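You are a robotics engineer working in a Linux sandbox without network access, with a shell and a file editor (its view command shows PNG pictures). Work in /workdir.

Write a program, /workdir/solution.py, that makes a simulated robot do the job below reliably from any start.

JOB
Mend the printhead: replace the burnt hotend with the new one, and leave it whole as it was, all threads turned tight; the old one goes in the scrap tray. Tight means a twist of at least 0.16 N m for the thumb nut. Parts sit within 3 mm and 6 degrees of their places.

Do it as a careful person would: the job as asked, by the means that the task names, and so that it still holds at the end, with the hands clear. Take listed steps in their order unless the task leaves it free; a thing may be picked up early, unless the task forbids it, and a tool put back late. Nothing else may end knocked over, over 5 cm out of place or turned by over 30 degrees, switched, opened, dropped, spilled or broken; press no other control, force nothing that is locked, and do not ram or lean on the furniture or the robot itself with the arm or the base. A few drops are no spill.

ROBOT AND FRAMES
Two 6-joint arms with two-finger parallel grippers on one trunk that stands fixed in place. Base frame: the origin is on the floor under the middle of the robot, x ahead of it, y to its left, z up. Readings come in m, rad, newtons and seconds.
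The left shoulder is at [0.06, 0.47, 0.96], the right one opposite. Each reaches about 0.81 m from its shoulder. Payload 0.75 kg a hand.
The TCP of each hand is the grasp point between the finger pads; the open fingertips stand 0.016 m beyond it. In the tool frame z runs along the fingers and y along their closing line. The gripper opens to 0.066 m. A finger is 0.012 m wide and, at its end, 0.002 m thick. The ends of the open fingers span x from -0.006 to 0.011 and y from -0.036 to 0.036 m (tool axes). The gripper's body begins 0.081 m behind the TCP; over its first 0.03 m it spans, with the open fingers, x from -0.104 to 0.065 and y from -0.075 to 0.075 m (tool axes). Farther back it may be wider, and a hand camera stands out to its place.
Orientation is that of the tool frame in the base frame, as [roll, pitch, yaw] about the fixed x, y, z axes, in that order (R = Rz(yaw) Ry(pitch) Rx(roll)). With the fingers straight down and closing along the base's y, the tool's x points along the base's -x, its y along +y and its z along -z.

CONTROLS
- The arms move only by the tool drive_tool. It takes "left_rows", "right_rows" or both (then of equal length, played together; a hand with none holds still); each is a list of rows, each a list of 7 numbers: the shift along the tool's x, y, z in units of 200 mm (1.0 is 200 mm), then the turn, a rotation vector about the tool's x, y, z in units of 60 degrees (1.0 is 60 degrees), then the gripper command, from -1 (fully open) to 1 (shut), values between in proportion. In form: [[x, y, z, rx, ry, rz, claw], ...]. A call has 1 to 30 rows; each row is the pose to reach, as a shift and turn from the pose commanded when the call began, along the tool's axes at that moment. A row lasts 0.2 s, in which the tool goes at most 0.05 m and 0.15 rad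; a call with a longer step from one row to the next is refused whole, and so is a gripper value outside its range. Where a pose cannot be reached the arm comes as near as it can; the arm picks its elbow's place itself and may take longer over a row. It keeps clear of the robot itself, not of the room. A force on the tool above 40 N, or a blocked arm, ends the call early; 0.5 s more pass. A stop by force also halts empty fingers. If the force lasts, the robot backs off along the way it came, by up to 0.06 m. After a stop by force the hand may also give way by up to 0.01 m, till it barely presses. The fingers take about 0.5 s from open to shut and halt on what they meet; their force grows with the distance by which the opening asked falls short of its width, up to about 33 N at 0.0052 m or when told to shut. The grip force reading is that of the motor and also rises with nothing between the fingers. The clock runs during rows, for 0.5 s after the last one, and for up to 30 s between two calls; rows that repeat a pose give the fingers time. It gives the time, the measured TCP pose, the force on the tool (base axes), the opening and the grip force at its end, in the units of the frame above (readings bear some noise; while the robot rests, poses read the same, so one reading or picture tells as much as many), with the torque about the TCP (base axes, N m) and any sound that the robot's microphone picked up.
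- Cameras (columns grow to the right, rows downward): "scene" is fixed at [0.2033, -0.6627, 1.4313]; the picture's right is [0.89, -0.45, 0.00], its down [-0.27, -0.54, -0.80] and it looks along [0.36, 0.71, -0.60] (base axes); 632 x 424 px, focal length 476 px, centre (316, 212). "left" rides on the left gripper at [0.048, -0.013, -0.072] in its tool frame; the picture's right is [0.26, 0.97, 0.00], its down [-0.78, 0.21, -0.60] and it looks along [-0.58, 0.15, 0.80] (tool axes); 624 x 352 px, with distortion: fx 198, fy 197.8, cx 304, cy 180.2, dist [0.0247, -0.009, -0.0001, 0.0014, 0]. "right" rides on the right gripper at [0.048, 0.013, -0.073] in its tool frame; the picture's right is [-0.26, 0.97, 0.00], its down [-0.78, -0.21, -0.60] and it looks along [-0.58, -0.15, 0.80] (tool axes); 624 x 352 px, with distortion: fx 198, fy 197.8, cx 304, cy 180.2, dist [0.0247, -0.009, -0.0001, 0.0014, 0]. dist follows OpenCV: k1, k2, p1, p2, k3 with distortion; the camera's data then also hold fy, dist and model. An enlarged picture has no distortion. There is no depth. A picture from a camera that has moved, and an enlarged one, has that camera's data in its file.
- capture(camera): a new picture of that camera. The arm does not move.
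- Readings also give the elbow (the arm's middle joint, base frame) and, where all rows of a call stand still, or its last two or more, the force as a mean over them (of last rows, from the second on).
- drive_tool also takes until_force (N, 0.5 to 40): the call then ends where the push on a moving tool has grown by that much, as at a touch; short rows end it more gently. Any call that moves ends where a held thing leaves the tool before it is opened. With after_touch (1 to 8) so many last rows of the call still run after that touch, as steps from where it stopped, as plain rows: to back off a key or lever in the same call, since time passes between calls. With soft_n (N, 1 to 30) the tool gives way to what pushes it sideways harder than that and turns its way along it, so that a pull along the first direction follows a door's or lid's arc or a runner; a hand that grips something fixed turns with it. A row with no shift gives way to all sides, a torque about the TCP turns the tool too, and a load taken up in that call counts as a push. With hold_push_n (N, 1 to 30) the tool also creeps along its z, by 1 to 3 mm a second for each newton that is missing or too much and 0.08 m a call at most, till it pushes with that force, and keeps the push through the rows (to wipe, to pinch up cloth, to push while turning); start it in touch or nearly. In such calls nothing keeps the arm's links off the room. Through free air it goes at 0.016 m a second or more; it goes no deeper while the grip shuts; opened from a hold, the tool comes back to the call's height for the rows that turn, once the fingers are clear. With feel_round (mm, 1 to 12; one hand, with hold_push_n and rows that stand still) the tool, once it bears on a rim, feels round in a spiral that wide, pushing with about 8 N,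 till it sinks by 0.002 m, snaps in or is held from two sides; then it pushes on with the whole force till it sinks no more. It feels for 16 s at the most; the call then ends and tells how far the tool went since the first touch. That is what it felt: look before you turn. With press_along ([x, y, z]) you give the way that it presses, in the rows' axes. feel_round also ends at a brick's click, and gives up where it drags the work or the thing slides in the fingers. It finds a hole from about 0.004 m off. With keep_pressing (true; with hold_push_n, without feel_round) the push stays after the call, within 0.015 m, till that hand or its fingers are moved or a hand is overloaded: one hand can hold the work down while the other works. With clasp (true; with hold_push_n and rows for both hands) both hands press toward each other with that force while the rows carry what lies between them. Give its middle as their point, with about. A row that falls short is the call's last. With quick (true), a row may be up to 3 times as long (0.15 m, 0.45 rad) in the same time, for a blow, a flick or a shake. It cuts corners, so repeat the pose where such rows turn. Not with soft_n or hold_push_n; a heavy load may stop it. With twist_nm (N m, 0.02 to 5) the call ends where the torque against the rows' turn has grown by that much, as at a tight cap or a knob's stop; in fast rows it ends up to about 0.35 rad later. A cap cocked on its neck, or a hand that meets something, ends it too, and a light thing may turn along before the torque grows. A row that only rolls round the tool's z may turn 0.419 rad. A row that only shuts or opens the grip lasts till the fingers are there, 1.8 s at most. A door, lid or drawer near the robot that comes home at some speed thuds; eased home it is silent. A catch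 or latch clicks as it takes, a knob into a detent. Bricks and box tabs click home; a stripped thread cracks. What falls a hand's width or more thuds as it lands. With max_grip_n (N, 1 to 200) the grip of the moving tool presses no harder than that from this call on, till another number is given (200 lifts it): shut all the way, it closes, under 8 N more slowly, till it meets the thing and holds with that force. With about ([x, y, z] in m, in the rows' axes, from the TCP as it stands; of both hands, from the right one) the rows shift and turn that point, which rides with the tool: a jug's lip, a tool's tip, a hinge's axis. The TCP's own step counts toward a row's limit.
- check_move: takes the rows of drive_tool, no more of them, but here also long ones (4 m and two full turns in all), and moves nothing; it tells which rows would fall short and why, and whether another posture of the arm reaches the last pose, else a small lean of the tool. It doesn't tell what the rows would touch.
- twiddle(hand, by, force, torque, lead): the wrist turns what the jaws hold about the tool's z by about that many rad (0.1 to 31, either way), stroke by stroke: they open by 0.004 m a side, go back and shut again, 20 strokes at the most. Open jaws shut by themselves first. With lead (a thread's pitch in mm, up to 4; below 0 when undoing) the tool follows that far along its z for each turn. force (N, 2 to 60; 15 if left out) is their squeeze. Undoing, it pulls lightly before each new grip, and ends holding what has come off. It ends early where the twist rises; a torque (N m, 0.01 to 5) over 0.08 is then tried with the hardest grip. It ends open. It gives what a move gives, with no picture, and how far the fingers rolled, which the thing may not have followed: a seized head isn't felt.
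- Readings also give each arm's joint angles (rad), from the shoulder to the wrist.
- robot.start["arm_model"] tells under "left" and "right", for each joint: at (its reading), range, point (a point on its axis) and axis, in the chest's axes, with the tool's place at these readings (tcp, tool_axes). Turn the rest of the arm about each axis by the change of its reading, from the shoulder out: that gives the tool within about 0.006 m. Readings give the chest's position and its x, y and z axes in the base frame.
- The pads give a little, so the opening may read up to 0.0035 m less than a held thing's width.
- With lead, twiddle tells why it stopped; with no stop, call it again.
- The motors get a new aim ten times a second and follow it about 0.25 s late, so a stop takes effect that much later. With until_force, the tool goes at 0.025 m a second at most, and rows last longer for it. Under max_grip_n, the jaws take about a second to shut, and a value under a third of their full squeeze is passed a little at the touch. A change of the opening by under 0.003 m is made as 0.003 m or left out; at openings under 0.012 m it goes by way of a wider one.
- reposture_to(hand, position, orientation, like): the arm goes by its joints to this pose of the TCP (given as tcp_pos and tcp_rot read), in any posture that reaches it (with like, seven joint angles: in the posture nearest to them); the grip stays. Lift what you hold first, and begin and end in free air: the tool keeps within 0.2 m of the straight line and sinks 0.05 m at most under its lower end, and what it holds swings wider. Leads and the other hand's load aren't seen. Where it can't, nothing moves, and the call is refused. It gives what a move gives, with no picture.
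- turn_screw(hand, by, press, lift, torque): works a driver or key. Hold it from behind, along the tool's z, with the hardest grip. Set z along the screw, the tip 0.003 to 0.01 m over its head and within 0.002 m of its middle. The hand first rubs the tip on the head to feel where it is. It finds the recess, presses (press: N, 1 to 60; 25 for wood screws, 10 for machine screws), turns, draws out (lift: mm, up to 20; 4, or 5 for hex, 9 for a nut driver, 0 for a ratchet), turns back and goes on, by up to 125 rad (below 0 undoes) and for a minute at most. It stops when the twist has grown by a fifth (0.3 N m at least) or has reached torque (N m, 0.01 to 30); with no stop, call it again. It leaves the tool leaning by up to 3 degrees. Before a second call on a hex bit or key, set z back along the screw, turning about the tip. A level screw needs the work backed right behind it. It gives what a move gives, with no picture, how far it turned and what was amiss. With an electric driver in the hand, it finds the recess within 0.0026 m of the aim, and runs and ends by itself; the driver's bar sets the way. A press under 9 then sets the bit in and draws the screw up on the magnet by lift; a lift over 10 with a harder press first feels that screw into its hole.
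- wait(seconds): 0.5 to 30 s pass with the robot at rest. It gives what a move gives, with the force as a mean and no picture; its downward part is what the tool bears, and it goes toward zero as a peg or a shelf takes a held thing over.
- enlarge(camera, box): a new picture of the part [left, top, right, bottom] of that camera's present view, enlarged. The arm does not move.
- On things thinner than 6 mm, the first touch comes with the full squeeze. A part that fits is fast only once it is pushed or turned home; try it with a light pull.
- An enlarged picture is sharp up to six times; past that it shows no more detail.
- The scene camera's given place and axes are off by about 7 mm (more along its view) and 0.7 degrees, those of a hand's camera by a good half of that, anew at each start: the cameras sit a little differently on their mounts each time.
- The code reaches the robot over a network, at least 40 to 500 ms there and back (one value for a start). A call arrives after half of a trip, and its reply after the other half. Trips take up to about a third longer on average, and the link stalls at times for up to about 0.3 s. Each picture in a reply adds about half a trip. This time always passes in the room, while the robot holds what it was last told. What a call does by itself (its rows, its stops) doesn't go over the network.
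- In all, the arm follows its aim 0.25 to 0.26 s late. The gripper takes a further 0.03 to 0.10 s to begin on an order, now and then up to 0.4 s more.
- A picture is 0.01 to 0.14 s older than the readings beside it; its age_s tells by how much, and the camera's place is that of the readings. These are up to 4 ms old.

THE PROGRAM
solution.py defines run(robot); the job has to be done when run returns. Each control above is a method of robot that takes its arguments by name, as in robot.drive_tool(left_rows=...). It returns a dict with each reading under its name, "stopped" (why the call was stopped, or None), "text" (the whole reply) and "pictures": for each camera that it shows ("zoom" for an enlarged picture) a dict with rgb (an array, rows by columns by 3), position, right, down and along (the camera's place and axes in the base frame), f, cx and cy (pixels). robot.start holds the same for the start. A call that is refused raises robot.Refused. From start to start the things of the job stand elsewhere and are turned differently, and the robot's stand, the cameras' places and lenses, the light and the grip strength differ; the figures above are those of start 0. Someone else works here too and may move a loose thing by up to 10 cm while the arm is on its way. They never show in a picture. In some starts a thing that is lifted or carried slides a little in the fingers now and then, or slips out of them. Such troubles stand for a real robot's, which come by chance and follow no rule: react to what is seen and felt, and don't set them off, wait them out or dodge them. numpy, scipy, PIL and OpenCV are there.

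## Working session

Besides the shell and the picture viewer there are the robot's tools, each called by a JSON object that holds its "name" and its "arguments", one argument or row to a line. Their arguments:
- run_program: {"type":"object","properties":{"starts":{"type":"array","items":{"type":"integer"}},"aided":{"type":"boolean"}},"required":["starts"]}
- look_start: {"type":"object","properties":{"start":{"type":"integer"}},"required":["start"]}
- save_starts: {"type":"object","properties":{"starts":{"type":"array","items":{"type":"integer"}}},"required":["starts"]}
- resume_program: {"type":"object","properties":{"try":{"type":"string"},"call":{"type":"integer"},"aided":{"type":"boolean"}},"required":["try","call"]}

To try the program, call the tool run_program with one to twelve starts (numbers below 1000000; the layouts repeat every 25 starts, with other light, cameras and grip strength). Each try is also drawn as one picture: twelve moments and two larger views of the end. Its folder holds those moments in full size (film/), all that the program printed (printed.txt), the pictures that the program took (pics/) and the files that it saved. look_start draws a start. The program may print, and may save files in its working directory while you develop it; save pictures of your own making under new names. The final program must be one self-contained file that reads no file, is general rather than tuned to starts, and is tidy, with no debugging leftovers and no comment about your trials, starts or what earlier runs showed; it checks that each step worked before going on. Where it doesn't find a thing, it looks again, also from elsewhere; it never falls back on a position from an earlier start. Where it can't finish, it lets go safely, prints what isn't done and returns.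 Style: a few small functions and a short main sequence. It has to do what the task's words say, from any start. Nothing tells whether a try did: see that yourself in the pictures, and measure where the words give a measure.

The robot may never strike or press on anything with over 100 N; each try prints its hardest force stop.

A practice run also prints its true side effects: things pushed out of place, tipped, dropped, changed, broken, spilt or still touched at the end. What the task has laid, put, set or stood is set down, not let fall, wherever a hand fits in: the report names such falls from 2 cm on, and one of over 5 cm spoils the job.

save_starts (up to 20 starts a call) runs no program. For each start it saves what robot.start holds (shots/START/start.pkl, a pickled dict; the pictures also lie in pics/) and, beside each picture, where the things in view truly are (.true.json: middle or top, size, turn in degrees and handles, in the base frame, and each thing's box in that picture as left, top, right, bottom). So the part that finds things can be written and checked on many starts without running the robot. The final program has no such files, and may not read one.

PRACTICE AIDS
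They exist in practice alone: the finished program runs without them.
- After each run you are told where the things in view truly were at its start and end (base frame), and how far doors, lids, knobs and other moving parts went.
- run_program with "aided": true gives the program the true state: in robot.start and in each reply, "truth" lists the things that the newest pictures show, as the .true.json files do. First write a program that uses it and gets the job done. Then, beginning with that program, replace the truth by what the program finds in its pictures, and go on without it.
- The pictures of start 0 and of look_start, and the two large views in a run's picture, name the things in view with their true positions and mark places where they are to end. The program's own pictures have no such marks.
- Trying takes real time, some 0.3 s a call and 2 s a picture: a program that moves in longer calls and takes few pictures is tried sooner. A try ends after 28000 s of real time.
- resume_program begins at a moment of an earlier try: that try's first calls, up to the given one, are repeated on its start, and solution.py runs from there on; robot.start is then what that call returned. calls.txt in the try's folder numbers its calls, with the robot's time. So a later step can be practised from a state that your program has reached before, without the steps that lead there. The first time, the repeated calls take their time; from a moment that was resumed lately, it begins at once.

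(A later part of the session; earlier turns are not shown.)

```bash
cd /workdir; cat src/vis.py src/est.py
```

```text
import contextlib
import functools
import itertools
from dataclasses import dataclass

import cv2
import numpy as np
from scipy.spatial import ConvexHull
from scipy.spatial.distance import cdist
from scipy.spatial.transform import Rotation

MM = 0.001
DEG = np.pi / 180


# ---------------------------------------------------------------- geometry

def pose(p=(0, 0, 0), R=None):
    T = np.eye(4)
    T[:3, 3] = p
    if R is not None:
        T[:3, :3] = R
    return T


def rot(v):
    return Rotation.from_rotvec(v).as_matrix()


def rotvec(R):
    return Rotation.from_matrix(R).as_rotvec()


def planar(x, y, z, yaw):
    return pose((x, y, z), rot((0, 0, yaw)))


def yaw_of(T):
    return np.arctan2(T[1, 0], T[0, 0])


def inv(T):
    return pose(-T[:3, :3].T @ T[:3, 3], T[:3, :3].T)


def apply(T, X):
    return np.asarray(X) @ T[:3, :3].T + T[:3, 3]


def gap(A, B):
    """Shift and turn, in the outer frame's axes, that take pose A to pose B."""
    return np.r_[B[:3, 3] - A[:3, 3], rotvec(B[:3, :3] @ A[:3, :3].T)]


def moved(T, d):
    return pose(T[:3, 3] + d[:3], rot(d[3:]) @ T[:3, :3])


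def raised(T, dz):
    return pose(T[:3, 3] + (0, 0, dz), T[:3, :3])


def norm(v):
    return np.linalg.norm(v, axis=-1)


# ---------------------------------------------------------------- shapes (sizes in mm)

def outline(lx, ly, r, z, at=(0, 0), n=5):
    """Rectangle at height z whose corners are cut by arcs of n points."""
    pts = []
    for k, (sx, sy) in enumerate([(1, 1), (-1, 1), (-1, -1), (1, -1)]):
        for a in (k + np.linspace(0, 1, n)) * np.pi / 2:
            pts.append((at[0] + sx * (lx / 2 - r) + r * np.cos(a), at[1] + sy * (ly / 2 - r) + r * np.sin(a), z))
    return np.array(pts)


def circle(r, z, at=(0, 0), n=24):
    a = np.arange(n) * 2 * np.pi / n
    return np.c_[at[0] + r * np.cos(a), at[1] + r * np.sin(a), np.full(n, z)]


def slab(lx, ly, r, z0, z1, at=(0, 0), top=0.0, foot=0.0, n=5):
    """Corner points of a rounded block with chamfers at its top and foot."""
    levels = [(z0, foot), (z1, top)] + [(z, 0) for z, c in [(z0 + foot, foot), (z1 - top, top)] if c]
    return np.vstack([outline(lx - 2 * c, ly - 2 * c, max(r - c, 0.05), z, at, n) for z, c in levels])


def rod(r, z0, z1, at=(0, 0), n=24):
    return np.vstack([circle(r, z0, at, n), circle(r, z1, at, n)])


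class Model:
    """Convex solids, and loops drawn on upward faces, as points along their edges, which may be rough.

    Shades only hide and touch other things; of a hollow model, nothing else does."""

    def __init__(self, solids, loops=(), shades=(), pitch=1.5, rough=0.0, hollow=False):
        up = np.array([0, 0, 1.0])
        self.rough = rough * MM
        self.solids = [pts * MM for pts in [*solids, *shades]]
        self.planes, edges, base = [], [], 0
        for k, pts in enumerate([*solids, *shades]):
            hull = ConvexHull(pts)
            self.planes.append(np.unique(hull.equations.round(5), axis=0) * [1, 1, 1, MM])
            normal = hull.equations[:, :3]
            for f, others in enumerate(hull.neighbors if k < len(solids) else ()):
                for j, g in enumerate(others):
                    if g > f and normal[f] @ normal[g] < 0.999:
                        edges.append((*(base + np.delete(hull.simplices[f], j)), normal[f], normal[g], k))
            base += len(pts) * (k < len(solids))
        if hollow:
            del self.solids[:len(solids)], self.planes[:len(solids)]
        for pts in loops:
            edges += [(base + i, base + (i + 1) % len(pts), up, up, -1) for i in range(len(pts))]
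            base += len(pts)
        self.corners = np.vstack([*solids, *loops]) * MM
        a, b, n1, n2, owner = map(np.array, zip(*edges))
        span = self.corners[b] - self.corners[a]
        count = np.maximum(1, np.round(norm(span) / (pitch * MM))).astype(int)
        e = np.repeat(np.arange(len(a)), count)
        self.ends = a[e], b[e], np.concatenate([(np.arange(c) + 0.5) / c for c in count])[:, None]
        self.points = self.corners[a[e]] + span[e] * self.ends[2]
        self.size = norm(np.vstack(self.solids)).max()
        self.tangent = (span / norm(span)[:, None])[e]
        self.length = (norm(span) / count)[e] / (pitch * MM)
        self.n1, self.n2, self.owner = n1[e], n2[e], owner[e]
        self.crease = (np.sum(self.n1 * self.n2, 1) < 0.5) | (self.owner < 0)

    def facing(self, eye):
        """Which edge points make an outline or a sharp crease as seen from eye, and which an outline."""
        ray = eye - self.points
        f1, f2 = np.sum(ray * self.n1, 1) > 0, np.sum(ray * self.n2, 1) > 0
        return (f1 != f2) | (f1 & f2 & self.crease), f1 != f2

    def hides(self, eye, X, grow=-0.1 * MM):
        """Which of the points X lie behind this model as seen from eye."""
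        hidden = np.zeros(len(X), bool)
        for planes in self.planes:
            d0 = X @ planes[:, :3].T + planes[:, 3] - grow
            d1 = eye @ planes[:, :3].T + planes[:, 3] - grow
            t = d0 / (d0 - d1 + 1e-12)
            enter = np.where(d0 > 0, np.where(d1 > 0, 9, t), 0).max(1)
            leave = np.where((d1 > 0) & (d0 <= 0), t, 1).min(1)
            hidden |= enter < leave
        return hidden

    def holds(self, X, grow):
        """Whether any of the points X lies within grow of this model."""
        return any(np.any((X @ planes[:, :3].T + planes[:, 3]).max(1) < grow) for planes in self.planes)


def touching(these, those, margin):
    """Whether two lists of posed models come within margin of each other."""
    for a, A in these:
        for b, B in those:
            T = inv(B) @ A
            if norm(T[:3, 3]) < a.size + b.size + margin and (
                    b.holds(apply(T, a.points[::4]), margin) or a.holds(apply(inv(T), b.points[::4]), margin)):
                return True
    return False


# ---------------------------------------------------------------- pictures

class Picture:
    """An enlarged (distortion-free) picture; poses are given in its camera's frame."""

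    def __init__(self, data):
        self.rgb = data['rgb']
        self.f = np.array([data['f'], data.get('fy', data['f'])])
        self.c = np.array([data['cx'], data['cy']]) - 0.5
        self.size = np.array(self.rgb.shape[1::-1])
        self.given = pose(data['position'], Rotation.from_matrix(
            np.c_[data['right'], data['down'], data['along']]).as_matrix())
        self.tone = cv2.GaussianBlur(self.rgb.astype(np.float32), (0, 0), 0.7)

    def project(self, X):
        return X[..., :2] / np.maximum(X[..., 2:], 1e-3) * self.f + self.c

    def ray(self, px):
        px = np.asarray(px, float)
        return np.concatenate([(px - self.c) / self.f, np.ones(px.shape[:-1] + (1,))], -1)

    def sample(self, image, px):
        px = px.astype(np.float32)
        return cv2.remap(image, px[..., 0], px[..., 1], cv2.INTER_LINEAR, borderMode=cv2.BORDER_REPLICATE)

    def patches(self, colour, others, grow=5):
        """The pixels of each of the patches of a colour that the other things do not cover."""
        light = self.tone.sum(2)
        white = np.median(self.tone[light >= np.percentile(light, 90)], 0)
        ground = cv2.medianBlur(self.rgb, 61).astype(np.float32)
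        odd = norm(self.tone - ground) / (norm(ground) + 20)
        mask = colour(*(self.tone / white).transpose(2, 0, 1), odd).astype(np.uint8)
        for model, T, _ in others:
            for solid in model.solids:
                px = np.clip(self.project(apply(T, solid)), -9999, 9999).astype(np.int32)
                cv2.fillConvexPoly(mask, cv2.convexHull(px), 0)
                cv2.polylines(mask, [cv2.convexHull(px)], True, 0, grow)
        mask = cv2.morphologyEx(mask, cv2.MORPH_OPEN, np.ones((2, 2)))
        count, label = cv2.connectedComponents(cv2.dilate(mask, np.ones((grow, grow))))
        return [np.argwhere((label == k) & (mask > 0))[:, ::-1] for k in range(1, count)]

    def visible(self, model, T, others=()):
        """Indices of the model's edge points that show, and their weights."""
        shown, rim = model.facing(inv(T)[:3, 3])
        i = np.flatnonzero(shown)
        X = apply(T, model.points[i])
        px = self.project(X)
        i = i[(X[:, 2] > 0.02) & np.all((px > 4) & (px < self.size - 5), 1)]
        i = i[(model.owner[i] < 0) | ~model.hides(inv(T)[:3, 3], model.points[i])]
        for other, To, grow in others:
            i = i[~other.hides(inv(To)[:3, 3], apply(inv(To) @ T, model.points[i]), grow)]
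        return i, model.length[i] * np.where(rim[i] | (model.owner[i] < 0), 1.0, 0.5)

    def normals(self, X, tangent):
        px = self.project(X)
        t = self.project(X + 1e-4 * tangent) - px
        t /= norm(t)[..., None] + 1e-9
        return px, t[..., ::-1] * [1, -1]

    def edges(self, px, n, reach, grain=1.0):
        """Offsets and strengths of colour edges along the normals n through the pixels px."""
        s = np.arange(-reach - 2, reach + 3)
        line = px[:, None] + s[None, :, None] * n[:, None]
        t = (n[:, ::-1] * [1, -1])[:, None]
        profile = sum(self.sample(self.tone, line + k * grain * t) for k in (-1.5, 0, 1.5)) / 3
        g = norm(profile[:, 2:] - profile[:, :-2])
        left, mid, right = g[:, :-2], g[:, 1:-1], g[:, 2:]
        contrast = mid / (profile[:, 2:-2].mean(2) + 30)
        peak = (mid > left) & (mid >= right) & (contrast > 0.05)
        offset = s[2:-2] + 0.5 * (left - right) / np.minimum(left - 2 * mid + right, -1e-6)
        return np.where(peak, offset, 1e3), np.where(peak, contrast / (contrast + 0.25), 0)

    def showing(self, group, T, others):
        """Visible edge points, their tangents and weights, of models posed within a group."""
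        out = []
        for k, (model, A) in enumerate(group):
            mates = [(m, T @ B, -0.1 * MM) for j, (m, B) in enumerate(group) if j != k]
            i, w = self.visible(model, T @ A, mates + list(others))
            out.append((apply(A, model.points[i]), model.tangent[i] @ A[:3, :3].T, w))
        return [np.concatenate(x) for x in zip(*out)]

    def fit(self, group, T, prior, cov, others, blur=4.0):
        """Draw a group's edges onto the picture's, from pose T. Gives pose, covariance and matched share."""
        pull = np.linalg.inv(cov)
        grain = max(1, group[0][0].rough * self.f[0] / T[2, 3])
        for k, width in enumerate(np.maximum(grain, np.r_[np.geomspace(blur, 1, 7), 1, 1])):
            if k % 3 == 0:
                P, tangent, w = self.showing(group, T, others)
            if w.sum() < 15:
                return T, cov, 0.0
            X = apply(T, P)
            px, n = self.normals(X, tangent @ T[:3, :3].T)
            offsets, strength = self.edges(px, n, int(2.5 * width) + 1, grain)
            score = strength * np.exp(-0.5 * (offsets / width) ** 2)
            best = np.arange(len(X)), score.argmax(1)
            g = np.c_[n * self.f, -np.sum(n * (px - self.c), 1)] / X[:, 2:]
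            J = np.c_[g, np.cross(X - T[:3, 3], g)]
            W = w * score[best] / (2 * width) ** 2
            info = J.T @ (J * W[:, None]) + pull
            T = moved(T, np.linalg.solve(info, J.T @ (W * offsets[best]) + pull @ gap(T, prior)))
        return T, np.linalg.inv(info), float(w @ (score[best] > 0.1) / w.sum())

    def edge_maps(self):
        """Nearness to an edge, for each of eight directions."""
        gx, gy = (cv2.Sobel(self.tone, -1, *d) / 4 for d in [(1, 0), (0, 1)])
        level = self.tone.mean(2) + 30
        maps = []
        for a in np.arange(8) * np.pi / 8:
            along = norm(gx * np.cos(a) + gy * np.sin(a)) - norm(gy * np.cos(a) - gx * np.sin(a))
            c = np.maximum(along / level - 0.03, 0).astype(np.float32)
            maps.append(cv2.GaussianBlur(cv2.dilate(c / (c + 0.15), np.ones((3, 3))), (0, 0), 1.5))
        return np.array(maps)

    def search(self, group, prior, cov, others, tries=6000, keep=4):
        """The likeliest poses among many drawn about the prior, with their scores."""
        P, tangent, w = self.showing(group, prior, others)
        if w.sum() < 15:
            return []
        rng = np.random.default_rng(0)
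        i = rng.choice(len(P), 160, p=w / w.sum())
        root = np.linalg.cholesky(cov)
        z = rng.normal(size=(tries, 6))
        for spread in (0.3, 0.12, 0):
            d = z @ root.T
            R = (rot(d[:, 3:]) @ prior[:3, :3]).transpose(0, 2, 1)
            px, n = self.normals(P[i] @ R + (prior[:3, 3] + d[:, :3])[:, None], tangent[i] @ R)
            u, v = np.clip(np.round(px), 0, self.size - 1).astype(int).transpose(2, 0, 1)
            way = np.round(np.arctan2(n[..., 1], n[..., 0]) * 8 / np.pi).astype(int) % 8
            score = self.edge_maps[way, v, u].mean(1)
            top = np.argsort(-score)[:40]
            if spread:
                z = np.repeat(z[top], tries // 120, 0)
                z += spread * rng.normal(size=z.shape)
        picks = []
        for k in np.argsort(-score)[:300]:
            if len(picks) < keep and all(norm(z[k] - z[j]) > 0.6 for j in picks):
                picks.append(k)
        return [(score[k], moved(prior, d[k])) for k in picks]

    def likenesses(self, model, px, turns, depth):
        """For each of the turns, the place at which the model best covers these pixels, and the misfit."""
        ways, rays = circle(1, 0, n=16)[:, :2], self.ray(px)
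        hull = model.corners[ConvexHull(model.corners).vertices]
        X = (hull - hull.mean(0)) @ turns.transpose(0, 2, 1) + rays.mean(0) * depth
        own = ((X[..., :2] / X[..., 2:] - rays.mean(0)[:2]) @ ways.T).max(1)
        seen = (rays[:, :2] @ ways.T).max(0)
        a, b = (extent - extent @ ways @ ways.T / 8 for extent in (own, seen))
        scale = (a @ b / norm(a) ** 2)[:, None]
        middles = np.c_[(seen - scale * own) @ ways / 8, np.ones(len(turns))] * depth / scale
        return middles - turns @ hull.mean(0), norm(a * scale - b) / norm(b)

    def locate(self, group, prior, cov, others=(), start=None):
        """Fit a group near its prior pose, searching wider if that does not match well."""
        best = self.fit(group, prior if start is None else start, prior, cov, others)
        if best[2] < 0.88:
            for _, T in self.search(group, prior, cov, others):
                best = max(best, self.fit(group, T, prior, cov, others, 3.0), key=lambda f: f[2])
        return best


# ---------------------------------------------------------------- where things are

def spread(shift, turn):
    """Covariance of a pose from standard deviations in mm and degrees, one value or three of each."""
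    return np.diag(np.r_[np.ones(3) * shift * MM, np.ones(3) * turn * DEG] ** 2)


def both(R):
    return np.kron(np.eye(2), R)


def lever(r):
    """Carries a small shift and turn over to a point r away."""
    L = np.eye(6)
    L[:3, 3:] = np.cross(r, np.eye(3))
    return L


class Belief:
    """One Kalman filter over the arms' joint errors, the camera mounts and the poses of things."""

    def __init__(self):
        self.value, self.slot, self.cov = {}, {}, np.zeros((0, 0))

    def __getitem__(self, key):
        return self.value[key]

    def set(self, key, value, cov):
        if key not in self.slot:
            self.slot[key] = slice(len(self.cov), len(self.cov) + 6)
            self.cov = np.pad(self.cov, (0, 6))
        self.value[key] = value
        self.fade(key, np.zeros(6), cov)

    def fade(self, key, keep, cov):
        s = self.slot[key]
        self.cov[s] *= keep[:, None]
        self.cov[:, s] *= keep
        self.cov[s, s] += cov

    def loosen(self, key, cov):
        self.fade(key, np.ones(6), cov)

    def link(self, effects):
        """Sensitivity matrix and covariance of a pose that depends on the given entries."""
        A = np.zeros((6, len(self.cov)))
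        for key, effect in effects.items():
            A[:, self.slot[key]] = effect
        return A, A @ self.cov @ A.T + spread(0.02, 0.01)

    def learn(self, effects, change, after):
        A, before = self.link(effects)
        K = self.cov @ A.T @ np.linalg.inv(before)
        self.cov -= K @ (before - after) @ K.T
        self.cov = (self.cov + self.cov.T) / 2
        for key, s in self.slot.items():
            v, d = self.value[key], K[s] @ change
            self.value[key] = moved(v, d) if v.ndim == 2 else v + d


class Chain:
    """Kinematics of one arm."""

    def __init__(self, model, chest):
        i = [k for k, (low, high) in enumerate(model['range']) if high > low]
        self.index = i
        self.q0, self.limits = np.array(model['at'])[i], np.array(model['range'])[i]
        self.point = np.array(model['point'])[i] + chest
        self.axis = np.array(model['axis'])[i] / norm(np.array(model['axis'])[i])[:, None]
        self.tool = pose(np.add(model['tcp'], chest), Rotation.from_matrix(np.transpose(model['tool_axes'])).as_matrix())

    def forward(self, q):
        """Tool pose and Jacobian."""
        M, points, axes = np.eye(4), [], []
        for p, a, R in zip(self.point, self.axis, rot(self.axis * (q - self.q0)[:, None])):
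            points.append(apply(M, p))
            axes.append(M[:3, :3] @ a)
            M = M @ pose(p - R @ p, R)
        T = M @ self.tool
        return T, np.c_[np.cross(axes, T[:3, 3] - points), axes].T

    def inverse(self, T, q):
        """Joints near q that give pose T, or None."""
        for _ in range(40):
            F, J = self.forward(q)
            e = gap(F, T)
            if norm(e) < 1e-6:
                return q
            step = np.linalg.solve(J.T @ J + 1e-6 * np.eye(6), J.T @ e)
            q = q + step * min(1, 0.4 / np.abs(step).max())
        return None
```

```bash
cd /workdir; cat src/parts.py
```

```text
# ---------------------------------------------------------------- the things of the job

BENCH = 0.74                                    # height of the bench top
MAT_TOP = BENCH + 8 * MM
WALL = 0.625                                    # the hands keep to this side of the wall at the bench's left end
STUDS = [(20, 20), (-20, -20)]                  # on the stand, mm; x runs from the duct to the extruder
HOLES = STUDS + [(20, -20), (-20, 20)]
TIP = 16 * MM                                   # the fingertips stand this far beyond the TCP
PAD = 3 * MM                                    # and their middle this far along the tool's x
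PITCH, THREAD = 0.8 * MM, 4.8 * MM              # of the studs; a nut is free this far over its seat
SWING = 2.8                                     # on a nut, the wrist rolls from this angle to its opposite
TWIST = 0.27                                    # N m read at the wrist, friction included, for a tight nut
RAKE = 30 * MM                                  # how far a thing is dragged at a time
HOOK = 58 * MM                                  # the opening with which the stand is dragged
HANDOVER = np.array([0.46, 0.06])               # both hands reach the bench about here
ANY_WAY = rot(np.outer(np.arange(0, 360, 20) * DEG, (0, 0, 1)))


def finger(side):
    blade = [(x, side * y, z) for z, xs, ys in [(16, (-1.85, 8.1), (0, 1.65)), (-39, (-21.55, 18.9), (5.4, 26.15))]
             for x in xs for y in ys]
    model = Model([np.array(blade)], shades=[slab(56, 26, 1, -66, -33, (0, side * 18), n=2)])
    model.crease[:] = False
    model.length *= model.points[:, 2] > -0.024
    return model


def plate(width, height, *loops):
    holes = [circle(2.75, height, at, 12) for at in HOLES]
    return Model([slab(width, width, 5.1, 0, height)], holes + [circle(r, z, n=40) for r, z in loops])


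def bracket(u, v):
    """The two walls, each with a lead-in, of one corner of the hotend's cradle."""
    section = [(0, 20), (3.1, 20), (0, 30), (1.1, 32), (3.1, 32)]
    return [np.array([(u * a, v * (12.4 + d), z) for a in (9, 17.5) for d, z in section]),
            np.array([(u * (14.4 + d), v * b, z) for b in (8.5, 12.4) for d, z in section])]


def lying(solid):
    """Lays a solid of the hotend along its axis."""
    return solid[:, [2, 0, 1]] + (0, 0, 12)


FINGERS = {side: finger(side) for side in (1, -1)}
STAND = Model(
    [slab(159.8, 99.9, 8.1, 4.5, 18, (10, 0), top=4), slab(135.5, 67.3, 4.7, 18, 20, (12, 0)),
     slab(42, 42, 5.2, 20, 46.2, (53, 0), n=2)]
    + [slab(41.7, 12.6, 3.5, 46.2, 56.2, (53, v), top=2, n=3) for v in (14.5, -14.5)]
    + [rod(r, z0, z1, at, 12) for at in STUDS for r, z0, z1 in [(4.8, 20, 44), (2.5, 44, 84)]]
    + [rod(3, 20, 26.8, (-39, v), 12) for v in (19.75, -19.75)]
    + [wall for u in (1, -1) for v in (1, -1) for wall in bracket(u, v)],
    [circle(3.2, 56.2, (53 + u, v), 10) for u in (16.1, -16.1) for v in (16.1, -16.1)])
NUT = Model([rod(12, 3, 13), rod(6, 0, 3, n=16)], [circle(2.75, 13, n=12)], pitch=1.0, rough=0.45)
GUARD = plate(54, 8, (21.9, 8))
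FAN = plate(49.9, 15, (8.9, 14.2))
CLAMP = plate(53.9, 8, (10.45, 8))
DUCT = Model([slab(17.7, 51.9, 2.6, 24.1, 31, top=2.1, n=3)]
             + [slab(18, 12.5, 0.05, 0, 23.5, (0, v), n=2) for v in (19.65, -19.65)])
HOTEND = Model(
    [lying(slab(23.4, 23.4, 0.05, u - 0.95, u + 0.95, n=2)) for u in np.arange(-3, 4) * 4.33]
    + [lying(rod(r, u0, u1, n=16)) for r, u0, u1 in [(7, 14, 17), (5, 17, 22), (7, 22, 26), (2.6, -20, -14)]]
    + [lying(slab(19.8, 20, 1.1, -30.9, -20, n=2))], shades=[lying(rod(4, -40, 14, n=8))])
TRAY = Model([slab(106, 96, 9.6, 3, 30)], [outline(100, 90, 6.6, 30)], hollow=True,
             shades=[slab(*size, 1, 0, 30, side * np.array(at), n=2)
                     for side in (1, -1) for size, at in [((3, 96), (51.5, 0)), ((106, 3), (0, 46.5))]])
HEAP = Model([slab(80, 60, 1, 20, 88, (-10, 0), n=2)])          # where the parts lie on the stand
PALM = Model([slab(170, 150, 20, -130, -81, (-20, 0), n=3), slab(34, 60, 5, -100, -60, (48, 0), n=2)], pitch=2.5)
BULK = np.vstack([slab(170, 150, 40, -170, -81, (-20, 0)), rod(50, -250, -170)]) * MM       # of hand and wrist

COLOURS = {                                     # from a pixel's share of white, and how it stands out
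    'red': lambda r, g, b, odd: (r > 2.8 * g) & (r > 2.4 * b) & (r > 0.15),
    'orange': lambda r, g, b, odd: (r > 1.8 * b) & (g > 1.2 * b) & (r > 0.25) & (g < 0.65 * r),
    'yellow': lambda r, g, b, odd: (r > 1.8 * b) & (g > 1.2 * b) & (r > 0.25) & (g > 0.65 * r),
    'teal': lambda r, g, b, odd: (g > 1.9 * r) & (g > 0.87 * b) & (g > 0.15),
    'blue': lambda r, g, b, odd: (b > 1.45 * r) & (b > 1.15 * g) & (b > 0.2),
    'dull': lambda r, g, b, odd: (odd > 0.2) & (b < 1.45 * r) & (r < 1.8 * b) & (r < 0.6),
    'shiny': lambda r, g, b, odd: (cv2.medianBlur(np.uint8(odd > 0.17), 7) > 0) & (r < 1.8 * b),
}


@dataclass(eq=False)
class Thing:
    name: str
    model: Model
    colour: str                 # of the patch by which it is spotted
    patch: tuple                # middle of that patch, mm
    turns: int = 1              # how many times it looks the same in a full turn; 0 if round
    seat: tuple = None          # its place on the stand, mm
    width: float = 0            # between the fingers, mm
    hold: tuple = None          # where the fingertips go, mm
    rise: float = 0             # height over the bench, mm, at which its foot is free of the stand's guides
    tumble: float = 0           # up to this tilt, in degrees, it can be told how it lies
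    on_stand: np.ndarray = None     # its pose on the stand while it is there
    known: bool = False         # whether its pose on the bench is known

    @property
    def home(self):
        return pose(np.array(self.seat) * MM)

    @property
    def height(self):
        return self.model.corners[:, 2].max()

    @property
    def radius(self):
        return norm(self.model.corners[:, :2]).max()

    def alike(self, T, last):
        """Of the poses that look like T, the nearest to the last one; if round, the one with x uppermost."""
        count = self.turns or 72
        poses = [T @ planar(0, 0, 0, 2 * np.pi * k / count) for k in range(count)]
        return max(poses, key=lambda A: np.sum(A[:3, :3] * last[:3, :3]) if self.turns else A[2, 0])
```

```bash
cd /workdir; cat src/hand.py
```

```text
# ---------------------------------------------------------------- moving a hand

class Trouble(Exception):
    """A step did not work."""


class Stopped(Trouble):
    """The controller ended a move early."""


def pointing(azimuth, tilt=0.0):
    """Tool axes with the fingers down, leaning by tilt towards the azimuth in which the camera looks."""
    return rot((0, 0, azimuth)) @ rot((0, -tilt, 0)) @ np.diag([-1.0, 1, -1])


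def off_wall(T):
    """Tool pose T, shifted as far as it takes to keep the hand off the wall."""
    return pose((0, min(0, WALL - apply(T, BULK)[:, 1].max()), 0)) @ T


class Hand:
    """One arm with its gripper and camera. Poses are true ones, as far as the belief knows them."""

    PLAY = np.array([3.5, 21, 7, 4, 6, 5]) * 1e-3      # a moving joint trails its aim by this much, rad
    SAG = np.array([0, -15, 4, 0, -3, 0]) * 1e-3
    WANDER = 2.5e-3                                     # joint error that changes with posture, rad
    LEAST = np.array([-9, -9, 0.33, -9, 0.08, -9])      # keeps elbow and wrist from going straight
    SLACK = np.array([10, 2, 15, 60, 14, 20]) * 1e-2    # a plan keeps this far from the joints' ends
    STIFFNESS = np.array([175, 175, 175, 45, 45, 45])   # N m per rad
    HOVER = 0.01                                        # rad of the shoulder joint, about 5 mm
    STROKE = 0.066

    def __init__(self, robot, side, belief):
        self.robot, self.side, self.belief = robot, side, belief
        self.chain = Chain(robot.start['arm_model'][side], np.array(robot.start['chest position']))
        self.offset, self.wander, self.mount = [(side, k) for k in ('offset', 'wander', 'mount')]
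        camera = robot.start['pictures'][side]
        self.lens = Picture(camera)
        self.q, self.claw, self.held, self.held_at, self.snapped = self.chain.q0, -1.0, None, None, False
        self.skew = np.zeros(6)                         # from the tool's pose as read to that in the pictures' data
        belief.set(self.offset, np.zeros(6), np.diag(np.array([10, 20, 20, 40, 40, 50]) * 1e-3) ** 2)
        belief.set(self.wander, np.zeros(6), np.eye(6) * self.WANDER ** 2)
        self.read(robot.start)
        self.given_mount = inv(self.chain.forward(self.q)[0]) @ self.lens.given
        belief.set(self.mount, self.given_mount, spread(6, 0.4))
        self.sag, self.play, self.aim = self.SAG.copy(), self.PLAY.copy(), self.q.copy()

    def read(self, reply):
        self.reply = reply
        self.snapped |= 'snap' in reply.get('text', '')
        self.opening = reply[self.side + '_opening']
        self.reading = pose(reply[self.side + '_tcp_pos'], Rotation.from_euler('xyz', reply[self.side + '_tcp_rot']).as_matrix())
        self.note(moved(self.reading, self.skew), np.array(reply[self.side + '_joint angles'])[self.chain.index])

    def note(self, reading, near):
        q = self.chain.inverse(reading, near)
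        q = near if q is None else q
        travel = np.abs(q - self.q)
        keep = np.exp(-travel / 0.1)
        self.belief.value[self.wander] = self.belief[self.wander] * keep
        self.belief.fade(self.wander, keep, np.diag(self.WANDER ** 2 * (1 - keep ** 2) + 6e-4 ** 2))
        self.belief.loosen(self.offset, np.diag(travel * [1, 1, 1, 1, 1, 0.02]) * 3e-3 ** 2)
        self.q = q

    @property
    def error(self):
        return self.belief[self.offset] + self.belief[self.wander]

    @property
    def tool(self):
        return self.chain.forward(self.q + self.error)[0]

    @property
    def camera(self):
        return self.tool @ self.belief[self.mount]

    @property
    def grip(self):
        """Pose of the held thing in the tool's frame."""
        return self.belief[self.mount] @ self.held_at

    @property
    def asked(self):
        """The opening that the fingers are told to take."""
        return (1 - self.claw) / 2 * self.STROKE

    @property
    def load(self):
        return self.tool @ self.grip

    def joints_for(self, T, slack=0.0):
        """Motor angles, elbow up and within their ranges, that put the tool at T; else None."""
        wrist = apply(T, (0, 0, -0.2)) - self.chain.point[1]
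        if norm(wrist) > 0.605:
            return None
        q = np.array([np.arctan2(wrist[1], wrist[0]) * self.chain.axis[0, 2], 0.6, 1.1, 0, 1.2, 0])
        q[5] = rotvec(self.chain.forward(q)[0][:3, :3].T @ T[:3, :3])[2] * self.roll_sense
        q = self.chain.inverse(T, q)
        if q is None:
            return None
        if np.sin(q[4]) < 0:
            q = q * [1, 1, 1, 1, -1, 1] + [0, 0, 0, np.pi, 0, np.pi]
        q = (q - self.error + np.pi) % (2 * np.pi) - np.pi
        low, high = self.chain.limits.T
        return q if np.all((q > np.maximum(low, self.LEAST) + slack) & (q < high - 0.005 - slack)) else None

    def reaches(self, T):
        return self.joints_for(T, self.SLACK) is not None

    @property
    def roll_sense(self):
        return np.sign(self.chain.axis[5] @ self.chain.tool[:3, 2])

    def send(self, aims, **options):
        """Drive through a list of joint aims, in steps that the controller allows."""
        path, last = [], self.chain.forward(self.aim)[0]
        aims = np.minimum(aims, self.chain.limits[:, 1] - 0.01)
        for a, b in zip([self.aim, *aims], aims):
            T = self.chain.forward(b)[0]
            d = gap(last, T)
            n = int(max(norm(d[:3]) / 0.045, norm(d[3:]) / 0.14)) + 1
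            path += [a + (b - a) * k / n for k in range(1, n + 1)]
            last = T
        while path:
            origin, rows = inv(self.chain.forward(self.aim)[0]), []
            for q in path[:30]:
                D = origin @ self.chain.forward(q)[0]
                if rows and (np.abs(q - self.aim).max() > 2.6):
                    break
                rows.append([*map(float, D[:3, 3] / 0.2), *map(float, rotvec(D[:3, :3]) / (60 * DEG)), self.claw])
            self.aim, path = path[len(rows) - 1], path[len(rows):]
            self.drive(rows, **options)

    def drive(self, rows, **options):
        try:
            self.read(self.robot.drive_tool(**{self.side + '_rows': rows}, **options))
        except self.robot.Refused as refusal:
            self.aim = self.q.copy()
            raise Trouble(refusal) from None
        stopped = self.reply['stopped'] or ('out of reach' in self.reply['text'] and 'out of reach')
        if stopped:
            self.aim = self.q.copy()
            raise Stopped(stopped)

    def roll(self, to, step=0.41, **options):
        """Set the fingers, then turn the last joint alone to this angle."""
        turn, arm = (to - self.aim[5]) * self.roll_sense, self.aim[:5]
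        self.aim = np.r_[arm, to]
        try:
            self.drive([[0, 0, 0, 0, 0, float(a / (60 * DEG)), self.claw]
                        for a in np.linspace(0, turn, int(abs(turn) / step) + 2)], **options)
        finally:
            self.aim = np.r_[arm, self.aim[5]]

    def follow(self, joints, free=True):
        """Run through motor angles, taking up each joint's play on the way and easing it at the end."""
        at, ways, way = self.q.copy(), [], np.zeros(6)
        for q in joints:
            go = np.abs(q - at) > 3e-4
            way, at = np.where(go, np.sign(q - at), way), np.where(go, q, at)
            ways.append(way)
        aims = [q + self.sag + w * self.play for q, w in zip([self.q, *joints], [ways[0], *ways])]
        start = self.q
        self.send(aims + [aims[-1]] * 2 + [joints[-1] + self.sag])
        if free:
            short = np.clip(joints[-1] - self.q, -0.015, 0.015) * np.abs(way)
            far = np.abs(joints[-1] - start) > 0.05
            self.sag += short * np.where(far, 0.5, 0.25)
            self.play = np.clip(self.play + 0.12 * short * way, 0.4 * self.PLAY, 1.4 * self.PLAY)

    def move(self, *targets, pace=0.03, free=True, dodge=lambda T: T):
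        """Take the tool along straight lines through the targets, pace metres a row; dodge may bend the way."""
        joints, q0, T0 = [], self.q, self.tool
        for T in targets:
            q1 = self.joints_for(T)
            if q1 is None:
                raise Trouble(f'the {self.side} hand cannot reach {np.round(T[:3, 3], 3)}')
            d = gap(T0, T)
            n = int(max(norm(d[:3]) / pace, norm(d[3:]) / 0.13, abs(q1[5] - q0[5]) / 0.13)) + 1
            for t in np.arange(1, n + 1) / n:
                q = q0 + (q1 - q0) * t + self.error
                on_line = pose(T0[:3, 3] + d[:3] * t, self.chain.forward(q)[0][:3, :3])
                line = self.chain.inverse(dodge(on_line) if norm(d[:2]) > 5 * MM or norm(d[3:]) > 0.1 else on_line, q)
                joints.append((q if line is None else line) - self.error)
            q0, T0 = q1, T
        self.follow(joints, free)

    def steps_to(self, T, point):
        """Joint steps that take a point of the tool to where it is in T, and how each joint shifts that point.

        The jerky wrist joints rest if they can."""
        q = self.joints_for(T)
        step = np.zeros(6) if q is None else q - self.q
        step[3:] *= np.abs(step[3:]) > (0.015, 0.02, 0.007)
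        F, J = self.chain.forward(self.q + self.error)
        J = (lever(F[:3, :3] @ point) @ J)[:3]
        step[:3] = np.linalg.solve(J[:, :3], apply(T, point) - apply(F, point) - J[:, 3:] @ step[3:])
        return step, J

    def trim(self, T, within):
        """Correct small misses of T at the fingertips; the longer that takes, the more is let pass."""
        for count in range(9):
            step, J = self.steps_to(T, (0, 0, TIP))
            if norm(J @ step * [1, 1, 0.5]) < within + 0.25 * MM * count and (count > 2 or not step[3:].any()):
                return
            self.follow([self.q + step])

    def line_up(self, T, point):
        """Hover so that a dip of the shoulder joint alone takes a point of the tool to where it is in T."""
        for count in range(11):
            step, J = self.steps_to(T, point)
            step[1] = 0 if self.HOVER / 2 < step[1] < 2.5 * self.HOVER else step[1] - self.HOVER
            sideways = norm((J - np.outer(J[:, 1], J[2] / J[2, 1])).T) * np.abs(step)
            if norm(sideways) < (0.5 + 0.06 * count) * MM and not step[1] and not step[3:].any():
                return True
            step[:3] *= (sideways[:3] > 0.25 * MM) | (np.arange(3) == 1)
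            self.follow([self.q + step])
        return False

    def dip(self, T, point, depth):
        """Lower the point this far below its place in T, by the shoulder joint alone; gives how deep it got."""
        step, J = self.steps_to(T, point)
        rest, down = self.aim, np.eye(6)[1]
        start = self.q[1] + self.sag[1] + self.play[1] - rest[1]
        self.send([rest + down * (start + (step[1] - depth / J[2, 1]) * t) for t in (0, 0.35, 0.7, 1, 1)])
        return (apply(T, point) - apply(self.tool, point))[2]

    def bearing(self, force):
        """What has to be added to the aims for the tool to bear straight down with this force."""
        return -force * self.chain.forward(self.q)[1][2] / self.STIFFNESS

    def jiggle(self):
        """Bear down lightly and wobble, so that a part that has caught on its guides slips in."""
        base = self.q + self.sag + self.bearing(5) + (0, self.play[1] + 0.006, 0, 0, 0, 0)
        phase = np.arange(16) * 2 * np.pi / 5
        wobble = np.c_[6 * np.sin(phase), 0 * phase, 9 * np.cos(phase), 0 * phase, 0 * phase, 20 * np.sin(1.5 * phase)]
        self.send([*(base + wobble * 1e-3), base])

    def press(self, force):
        """Bear straight down with about this force, then ease off."""
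        self.send([self.q + self.sag + self.bearing(force * share) for share in (0.3, 0.6, 0.8, 1, 1, 1, 1, 0.4, 0, 0)])

    def spread_to(self, width):
        """The fingers go to this opening with the next move."""
        self.claw, self.held = float(1 - 2 * min(width, self.STROKE) / self.STROKE), None

    def open(self, width=STROKE):
        self.spread_to(width)
        self.send([self.aim] * 2)

    def shut(self, force=30):
        self.claw = 1.0
        self.send([self.aim] * 2, max_grip_n=force)

    def hold(self, thing, grasp):
        """Note that the thing is now between the fingers; grasp is the tool's pose in its frame."""
        self.held, self.held_at = thing, inv(grasp @ self.belief[self.mount])

    def grips(self, thing):
        return (thing.width - 5) * MM < self.opening < self.STROKE - 4 * MM

    def shape(self, T, opening=None):
        """The hand's solids with the tool at T."""
        return [(PALM, T)] + [(model, T @ A) for model, A in self.fingers(opening)]

    def rise(self, dz, pace=0.015):
        self.move(raised(self.tool, dz), pace=pace, free=False)

    # ------------------------------------------------------------ its camera

    def photo(self, points=None, margin=12):
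        """A picture enlarged round these points of the room, or the whole view."""
        size = self.lens.size
        low, high = np.zeros(2), size
        if points is not None:
            px = np.clip(self.lens.project(apply(inv(self.camera), points)), 0, size)
            low, high = px.min(0) - margin, px.max(0) + margin
        span = size * np.clip(((high - low) / size).max(), 0.22, 1)
        corner = np.clip((low + high - span) / 2, 0, size - span)
        box = [int(v) for v in np.r_[corner, corner + span]]
        picture = Picture(self.robot.enlarge(camera=self.side, box=box)['pictures']['zoom'])
        tool = picture.given @ inv(self.given_mount)
        self.skew += 0.35 * (gap(self.reading, tool) - self.skew)
        self.note(tool, self.q)
        return picture

    def fingers(self, opening=None):
        return [(model, pose((0, side * (opening or self.opening) / 2, 0))) for side, model in FINGERS.items()]

    def on_plane(self, picture, px, z):
        """Where the rays through these pixels meet the height z."""
        C = self.camera
        rays = picture.ray(px) @ C[:3, :3].T
        return C[:3, 3] + rays * (z - C[2, 3]) / np.minimum(rays[..., 2:], -0.05)

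    def in_front(self, load=True):
        """The fingers, and what they hold, as things that hide others from the camera."""
        parts = self.fingers() + ([(self.held.model, self.grip)] if self.held and load else [])
        return [(model, inv(self.belief[self.mount]) @ A, 0.8 * MM) for model, A in parts]

    def effects(self, T, key=None):
        """How the belief's entries shift pose T in the camera's frame; without key, T rides on the tool."""
        F, J = self.chain.forward(self.q + self.error)
        C = self.camera
        to_camera = both(C[:3, :3].T)
        effects = {self.mount: -to_camera @ lever(T[:3, 3] - C[:3, 3]) @ both(F[:3, :3])}
        if key is not None:
            arm = -to_camera @ lever(T[:3, 3] - F[:3, 3]) @ J
            effects.update({key: to_camera, self.offset: arm, self.wander: arm})
        return effects

    def calibrate(self):
        """Find where the camera sits on the hand, from the outline of the fingertips."""
        picture = self.photo(apply(self.tool, [(8, 40, 16), (8, -40, 16), (-10, 0, -10)] * np.array(MM)), 30)
        effects, prior = self.effects(self.tool), inv(self.belief[self.mount])
        rough = max((picture.fit(self.fingers(), pose(shift) @ prior, prior, spread(100, 0.4), (), 48)
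                     for shift in itertools.product(*np.outer((5, 5, 12), (0, MM, -MM)))), key=lambda fit: fit[2])
        T, cov, match = picture.locate(self.fingers(), prior, self.belief.link(effects)[1], start=rough[0])
        if match > 0.9:
            self.belief.learn(effects, gap(prior, T), cov)
        return match > 0.9

    def check_load(self):
        """Measure how the held thing sits in the fingers."""
        if not self.grips(self.held):
            raise Trouble(f'the {self.held.name} has slipped out')
        model = self.held.model
        picture = self.photo(apply(self.load, model.corners), 18)
        R = both(self.belief[self.mount][:3, :3].T)
        fits = []
        for shift, turn in [((1.5, 0.4, 1), (0.7, 2, 0.7)), ((5, 1, 4), (2, 10, 2)), ((5, 3, 4), (10, 12, 12))]:
            cov = R @ spread(np.array(shift), np.array(turn)) @ R.T
            T, _, match = picture.locate([(model, pose())], self.held_at, cov, self.in_front(load=False))
            fits.append((match - 0.07 * len(fits), match, T))
            if match > 0.85:
                break
        _, match, T = max(fits, key=lambda fit: fit[0])
        if match > 0.7:
            self.held_at = T
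```

```bash
cd /workdir; cat src/bench.py
```

```text
# ---------------------------------------------------------------- what stands on the bench

class Mat:
    """The outline of the blue mat, as far as pictures have shown it."""

    def __init__(self):
        self.rim = np.zeros((0, 2), np.float32)

    def add(self, hand, picture, others):
        blue = max(picture.patches(COLOURS['blue'], others), key=len, default=[])
        if len(blue) > 1500:
            points = hand.on_plane(picture, blue, MAT_TOP)[:, :2]
            points = points[norm(points - hand.camera[:2, 3]) < 0.3] / MM
            if len(points) > 1500:
                self.rim = cv2.convexHull(np.vstack([self.rim, points]).astype(np.float32))[:, 0]

    def depth(self, p):
        """How far inside the mat a place is; below 0 if outside."""
        return cv2.pointPolygonTest(self.rim, (p[0] / MM, p[1] / MM), True) * MM if len(self.rim) else -1

    def level(self, p):
        return MAT_TOP if self.depth(p) > 0 else BENCH


class Bench:
    """The things of the job, and how the hands' cameras find and follow them."""

    LIMITS = np.array([(0.39, -0.55), (0.76, 0.62)])
    LOOKOUTS = {'left': [(0.53, 0.36), (0.44, 0.4), (0.5, 0.55), (0.55, 0.08), (0.44, 0.1)],
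                'right': [(0.6, -0.3), (0.5, -0.02), (0.44, -0.25)]}
    GOOD = 0.7                                          # share of a thing's edges that a picture has to show

    def __init__(self, robot):
        self.belief, self.mat = Belief(), Mat()
        self.taken = []                                 # places at which something unforeseen was felt
        self.left, self.right = Hand(robot, 'left', self.belief), Hand(robot, 'right', self.belief)
        self.stand = Thing('stand', STAND, 'red', (53, 0, 56))
        self.tray = Thing('scrap tray', TRAY, 'red', (0, 0, 18), 2)
        self.nuts = [Thing('thumb nut', NUT, 'yellow', (0, 0, 9), 0, (*at, 75), 24, (0, 0, 4), 84, 180) for at in STUDS]
        self.guard = Thing('fan guard', GUARD, 'yellow', (0, 0, 7), 4, (0, 0, 67), 54, (0, 0, 2), 84, 100)
        self.fan = Thing('fan', FAN, 'dull', (0, 0, 10), 4, (0, 0, 52), 50, (0, 0, 5), 84, 100)
        self.clamp = Thing('clamp plate', CLAMP, 'orange', (0, 0, 7), 4, (0, 0, 44), 54, (0, 0, 2), 84, 100)
        self.duct = Thing('air duct', DUCT, 'teal', (0, 0, 22), 2, (-39, 0, 20), 52, (0, 0, 20), 27, 180)
        self.old, self.new = (Thing(name, HOTEND, 'dull', (-6, 0, 16), 1, (0, 0, 20), 24, (3.5, 0, 18), 32, 45)
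                              for name in ('burnt hotend', 'new hotend'))
        self.covers = [*self.nuts, self.guard, self.fan, self.clamp, self.duct]
        for part in [*self.covers, self.old]:
            part.on_stand = part.home
        self.things = [self.stand, self.tray, *self.covers, self.old, self.new]

    def carrier(self, thing):
        return thing if thing.on_stand is None else self.stand

    def where(self, thing):
        return self.belief[thing] if thing.on_stand is None else self.belief[self.stand] @ thing.on_stand

    def group(self, thing):
        riders = [t for t in self.things if thing is self.stand and t.on_stand is not None]
        return [(thing.model, pose())] + [(t.model, t.on_stand) for t in riders]

    def standing(self, *but):
        """Models and poses of what is known to stand on the bench."""
        return [(t.model, self.where(t)) for t in self.things
                if self.carrier(t).known and t not in but and self.carrier(t) not in but]

    def hiding(self, hand, *but):
        """What may hide a thing from this hand's camera."""
        others = self.standing(*but)
        if self.stand in but and any(self.astray(t) for t in self.things):
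            others.append((HEAP, self.belief[self.stand]))
        return hand.in_front() + [(model, inv(hand.camera) @ T, 0.8 * MM) for model, T in others]

    def astray(self, part):
        """Whether a part was lost sight of over the stand."""
        lost = part.seat and not part.known and part.on_stand is None and part not in (self.left.held, self.right.held)
        return lost and part in self.belief.value and norm((self.belief[part] - self.belief[self.stand])[:2, 3]) < 0.08

    def note(self, thing, T, shift, turn, level=True):
        """Enter a thing as lying at about this pose; if it lies level, its height and tilt are sure."""
        sure = np.array([shift, shift, 0.15]), np.array([0.05, 0.05, turn])
        self.belief.set(thing, T, spread(*sure) if level else spread(shift, turn))
        thing.known, thing.on_stand = True, None

    def lose(self, thing, T):
        """Enter a thing as no longer known; it was last at about T."""
        self.note(thing, T, 30, 10)
        thing.known = False

    def nudged(self, thing, shift=0.7, turn=0.5):
        self.belief.loosen(self.carrier(thing), spread(np.array([shift, shift, 0]), np.array([0, 0, turn])))

    # ------------------------------------------------------------ looking

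    def match(self, hand, picture, thing, start=None):
        """Fit the thing to the picture and, if it fits, learn from that."""
        T = self.belief[thing]
        effects, prior = hand.effects(T, thing), inv(hand.camera) @ T
        view = self.group(thing), prior, self.belief.link(effects)[1], self.hiding(hand, thing)
        T, cov, match = picture.locate(*view, start=start)
        if match > self.GOOD:
            self.belief.learn(effects, gap(prior, T), cov)
        return match > self.GOOD

    def look(self, hand, thing):
        """Refine a thing's pose from a close picture, and give that. If the thing is not there, it is lost."""
        thing = self.carrier(thing)
        picture = hand.photo(np.vstack([apply(self.belief[thing] @ A, m.corners) for m, A in self.group(thing)]))
        for shift in (3, 8, 0):
            if self.match(hand, picture, thing):
                return picture
            self.nudged(thing, shift, shift)
        thing.known = False
        raise Trouble(f'the {thing.name} is not where it was')

    def revisit(self, hand, thing, distance, turn=0.0):
        """Go and look at a thing from this distance."""
        self.face(hand, apply(self.belief[thing], (0, 0, thing.height / 2)), distance, turn)
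        return self.look(hand, thing)

    def inspect(self, hand, picture, part, near, cov):
        """A part's pose on the stand, sought about the given one; None if it is not there."""
        stand = inv(hand.camera) @ self.belief[self.stand]
        R = both(stand[:3, :3])
        T, _, match = picture.locate([(part.model, pose())], stand @ near, R @ cov @ R.T, self.hiding(hand, part))
        return inv(stand) @ T if match > self.GOOD else None

    def best_of(self, hand, picture, thing, guesses, cov):
        """The best match to the picture, and its pose, from rough guesses of a thing's pose in the room."""
        to_camera, group, others = inv(hand.camera), self.group(thing), self.hiding(hand, thing)
        R = both(to_camera[:3, :3])
        cov = R @ cov @ R.T
        hits = [(*hit, to_camera @ T) for T in guesses for hit in picture.search(group, to_camera @ T, cov, others, 2400, 2)]
        best = 0, None
        for _, hit, guess in sorted(hits, key=lambda h: -h[0])[:8]:
            T, _, match = picture.fit(group, hit, guess, cov, others)
            if match > best[0] and self.credible(hand, picture, thing, T):
                best = match, hand.camera @ T
        return best

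    def credible(self, hand, picture, thing, T):
        """Whether a thing fitted at T is within the picture, mostly unhidden, and not sunk into anything."""
        seen, bare = (len(picture.showing(self.group(thing), T, others)[0]) for others in (self.hiding(hand, thing), ()))
        corners = apply(T, thing.model.corners)
        return (seen > bare / 2 and np.all(np.abs(picture.project(corners) / picture.size - 0.5) < 0.52)
                and apply(hand.camera, corners)[:, 2].min() > BENCH - 15 * MM
                and not touching([(thing.model, hand.camera @ T)], self.standing(thing), -4 * MM))

    def tumbles(self, hand, picture, thing, spot):
        """Poses, tilted any way, in which the thing would look like the patch of its colour at this spot."""
        seen = apply(inv(hand.camera), spot)
        patches = [px for px in picture.patches(COLOURS[thing.colour], self.hiding(hand, thing)) if len(px) > 300]
        if not patches:
            return []
        px = min(patches, key=lambda px: norm(px.mean(0) - picture.project(seen)))
        spin = 180 / thing.turns if thing.turns else 0
        angles = np.random.default_rng(0).uniform((-180, 0, -spin), (180, thing.tumble, spin), (3000, 3))
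        turns = Rotation.from_euler('ZYZ', angles, degrees=True)
        places, misfit = picture.likenesses(thing.model, px, hand.camera[:3, :3].T @ turns.as_matrix(), seen[2])
        places = apply(hand.camera, places)
        foot = places[:, 2] + (turns.as_matrix()[:, 2] @ thing.model.corners.T).min(1) - self.mat.level(spot)
        picks = []
        for k in np.argsort(misfit + np.maximum(np.abs(foot - 5 * MM) - 15 * MM, 0))[:600]:
            if len(picks) < 16 and all((turns[k] * turns[j].inv()).magnitude() > 20 * DEG for j in picks):
                picks.append(k)
        return [pose(places[k], turns[k].as_matrix()) for k in picks]

    def recognise(self, hand, thing, spot):
        """Try whether the patch of colour at this spot belongs to the thing, standing or tumbled."""
        reach = 1.2 * thing.radius + norm(thing.patch[:2]) * MM
        picture = hand.photo(spot + reach * np.vstack([np.eye(3), -np.eye(3)]) * (1, 1, 0.5))
        last = self.belief.value.get(thing, pose())
        half = 180 / thing.turns if thing.turns else 1
        guesses = [planar(*spot, yaw_of(last) + a) @ pose(-np.array(thing.patch) * MM) for a in np.arange(-half, half, 15) * DEG]
        cov = spread(np.array([5, 5, 6]), np.array([2.5, 2.5, 8 if thing.turns else 0.1]))
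        match, T = self.best_of(hand, picture, thing, guesses, cov)
        if thing.tumble and thing in self.belief.value and match < 0.95:
            tumbled = self.best_of(hand, picture, thing, self.tumbles(hand, picture, thing, spot), spread(np.array([3, 3, 6]), 6))
            if tumbled[0] > match + 0.03:
                match, T = tumbled[0], thing.alike(tumbled[1], last)
        if match < 0.8:
            return False
        if thing.model is NUT:                          # turned over, it shows the same edges and its collar too
            over = self.best_of(hand, picture, thing, [T @ pose((0, 0, 16 * MM), rot((np.pi, 0, 0)))], spread(1, 2))
            T = thing.alike(over[1], last) if T[2, 2] > 0.8 and over[0] > match - 0.12 else T
        level = not thing.tumble or T[2, 2] > np.cos(5 * DEG) and T[2, 3] < MAT_TOP + 12 * MM
        self.note(thing, planar(*T[:2, 3], self.mat.level(T[:2, 3]), yaw_of(T)) if level else T, 30, 10, level)
        thing.known = self.match(hand, picture, thing, inv(hand.camera) @ T)
        return thing.known

    def survey(self, hand, thing):
        """Spots on the bench that have the thing's colour and could be it."""
        picture, others, spots = hand.photo(), self.hiding(hand, thing), []
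        self.mat.add(hand, picture, others)
        colours = [thing.colour] + ['shiny'] * (thing.model is HOTEND)
        for px in (px for colour in colours for px in picture.patches(COLOURS[colour], others)):
            spot = hand.on_plane(picture, px.mean(0), BENCH + thing.patch[2] * MM)
            spot = hand.on_plane(picture, px.mean(0), self.mat.level(spot) + thing.patch[2] * MM)
            size = np.sqrt(len(px)) * apply(inv(hand.camera), spot)[2] / picture.f[0]
            inside = np.all((spot[:2] > self.LIMITS[0] - 0.02) & (spot[:2] < self.LIMITS[1]))
            if inside and 0.01 < size < 3 * thing.radius and all(norm(spot - other) > 6 * MM for other in spots):
                spots.append(spot)
        return spots

    def find(self, hand, thing, first=0):
        """Search for a thing, first where it was last, then all over this hand's part of the bench."""
        places = [self.belief[thing][:2, 3]] if thing in self.belief.value else []
        places += self.LOOKOUTS[hand.side][first:] + self.LOOKOUTS[hand.side][:first]
        for turn in (0, 0.8, -0.8):
            for place in places:
                if self.face(hand, np.r_[place, BENCH], 0.32, turn):
                    for spot in sorted(self.survey(hand, thing), key=lambda p: norm(p[:2] - places[0]))[:4]:
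                        if self.recognise(hand, thing, spot):
                            return
        raise Trouble(f'the {thing.name} is nowhere to be seen')

    # ------------------------------------------------------------ free ways and places

    def travel(self, hand, T):
        """Go to T, or to a safe height over it: first up, then across what stands in the way, then down."""
        things = np.vstack([np.zeros((1, 3))] + [apply(A, model.points[::5]) for model, A in self.standing()])
        solids = hand.shape(pose()) + ([(hand.held.model, hand.grip)] if hand.held else hand.fingers(hand.asked))
        own = np.vstack([apply(A, model.points[::8]) for model, A in solids])

        def lack(A, floor=MAT_TOP):
            X = apply(A, own)
            tops = things[:, 2] - 2 * np.maximum(0, cdist(X[:, :2], things[:, :2]) - 0.015)
            return (np.maximum(tops.max(1), floor) + 10 * MM - X[:, 2]).max()

        def dodge(A):
            return raised(off_wall(A), max(0, lack(off_wall(A))))

        start, way = hand.tool, gap(hand.tool, T)
        floor = MAT_TOP + 20 * MM * (norm(way[:2]) > 0.02)
        height = max(A[2, 3] + lack(A, floor) for A in (moved(start, way * t) for t in np.linspace(0, 1, 20)))
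        corners = [raised(A, height - A[2, 3]) for A in (start, dodge(T)) if A[2, 3] < height - 2 * MM]
        hand.move(*(A for A in corners if hand.joints_for(A) is not None), dodge(T),
                  pace=0.02 if hand.held else 0.035, dodge=dodge)

    def face(self, hand, point, distance, turn=0.0):
        """Take the hand to where its camera has a free view of the point. False if there is no such place."""
        way = np.subtract(point, hand.chain.point[0])
        for tilt in np.arange(0, 60, 10) * DEG:
            R = pointing(np.arctan2(way[1], way[0]) + turn, tilt)
            T = off_wall(pose(point - R @ (hand.given_mount[:3, 3] + np.array([-0.2, 0, 0.98]) * distance), R))
            if hand.reaches(T):
                self.travel(hand, T)
                return True
        return False

    def fits(self, hand, tool, thing, margin, *but):
        """Whether the hand, opened for the thing, can stand at this pose."""
        shape = hand.shape(tool, span(thing))
        palm, *tips = (apply(T, model.corners)[:, 2].min() for model, T in shape)
        return (palm > MAT_TOP + 6 * MM and min(tips) > self.mat.level(tool[:2, 3]) - 2.5 * MM
                and apply(tool, BULK)[:, 1].max() < WALL and hand.reaches(tool) and hand.reaches(raised(tool, 0.04))
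                and not touching(shape, self.standing(self.carrier(thing), *but), margin))

    def is_taken(self, p):
        return any(norm(p - place) < 0.09 for place in self.taken)

    def free_places(self, thing, near, attitudes):
        """Level, free places for the thing near the left arm, the nearest first."""
        low, high = self.LIMITS + np.array([[1], [-1]]) * (thing.radius + 0.03)
        grid = np.mgrid[low[0]:high[0]:0.01, low[1]:high[1]:0.01].reshape(2, -1).T
        for p in grid[np.argsort(norm(grid - near))]:
            if (norm(p - self.left.chain.point[0][:2]) < 0.61 and abs(self.mat.depth(p)) > thing.radius + 0.012
                    and not self.is_taken(p)):
                for R in attitudes:
                    T = pose((*p, self.mat.level(p) - (thing.model.corners @ R[2]).min()), R)
                    if not touching([(thing.model, T)], self.standing(thing), 22 * MM):
                        yield T
```

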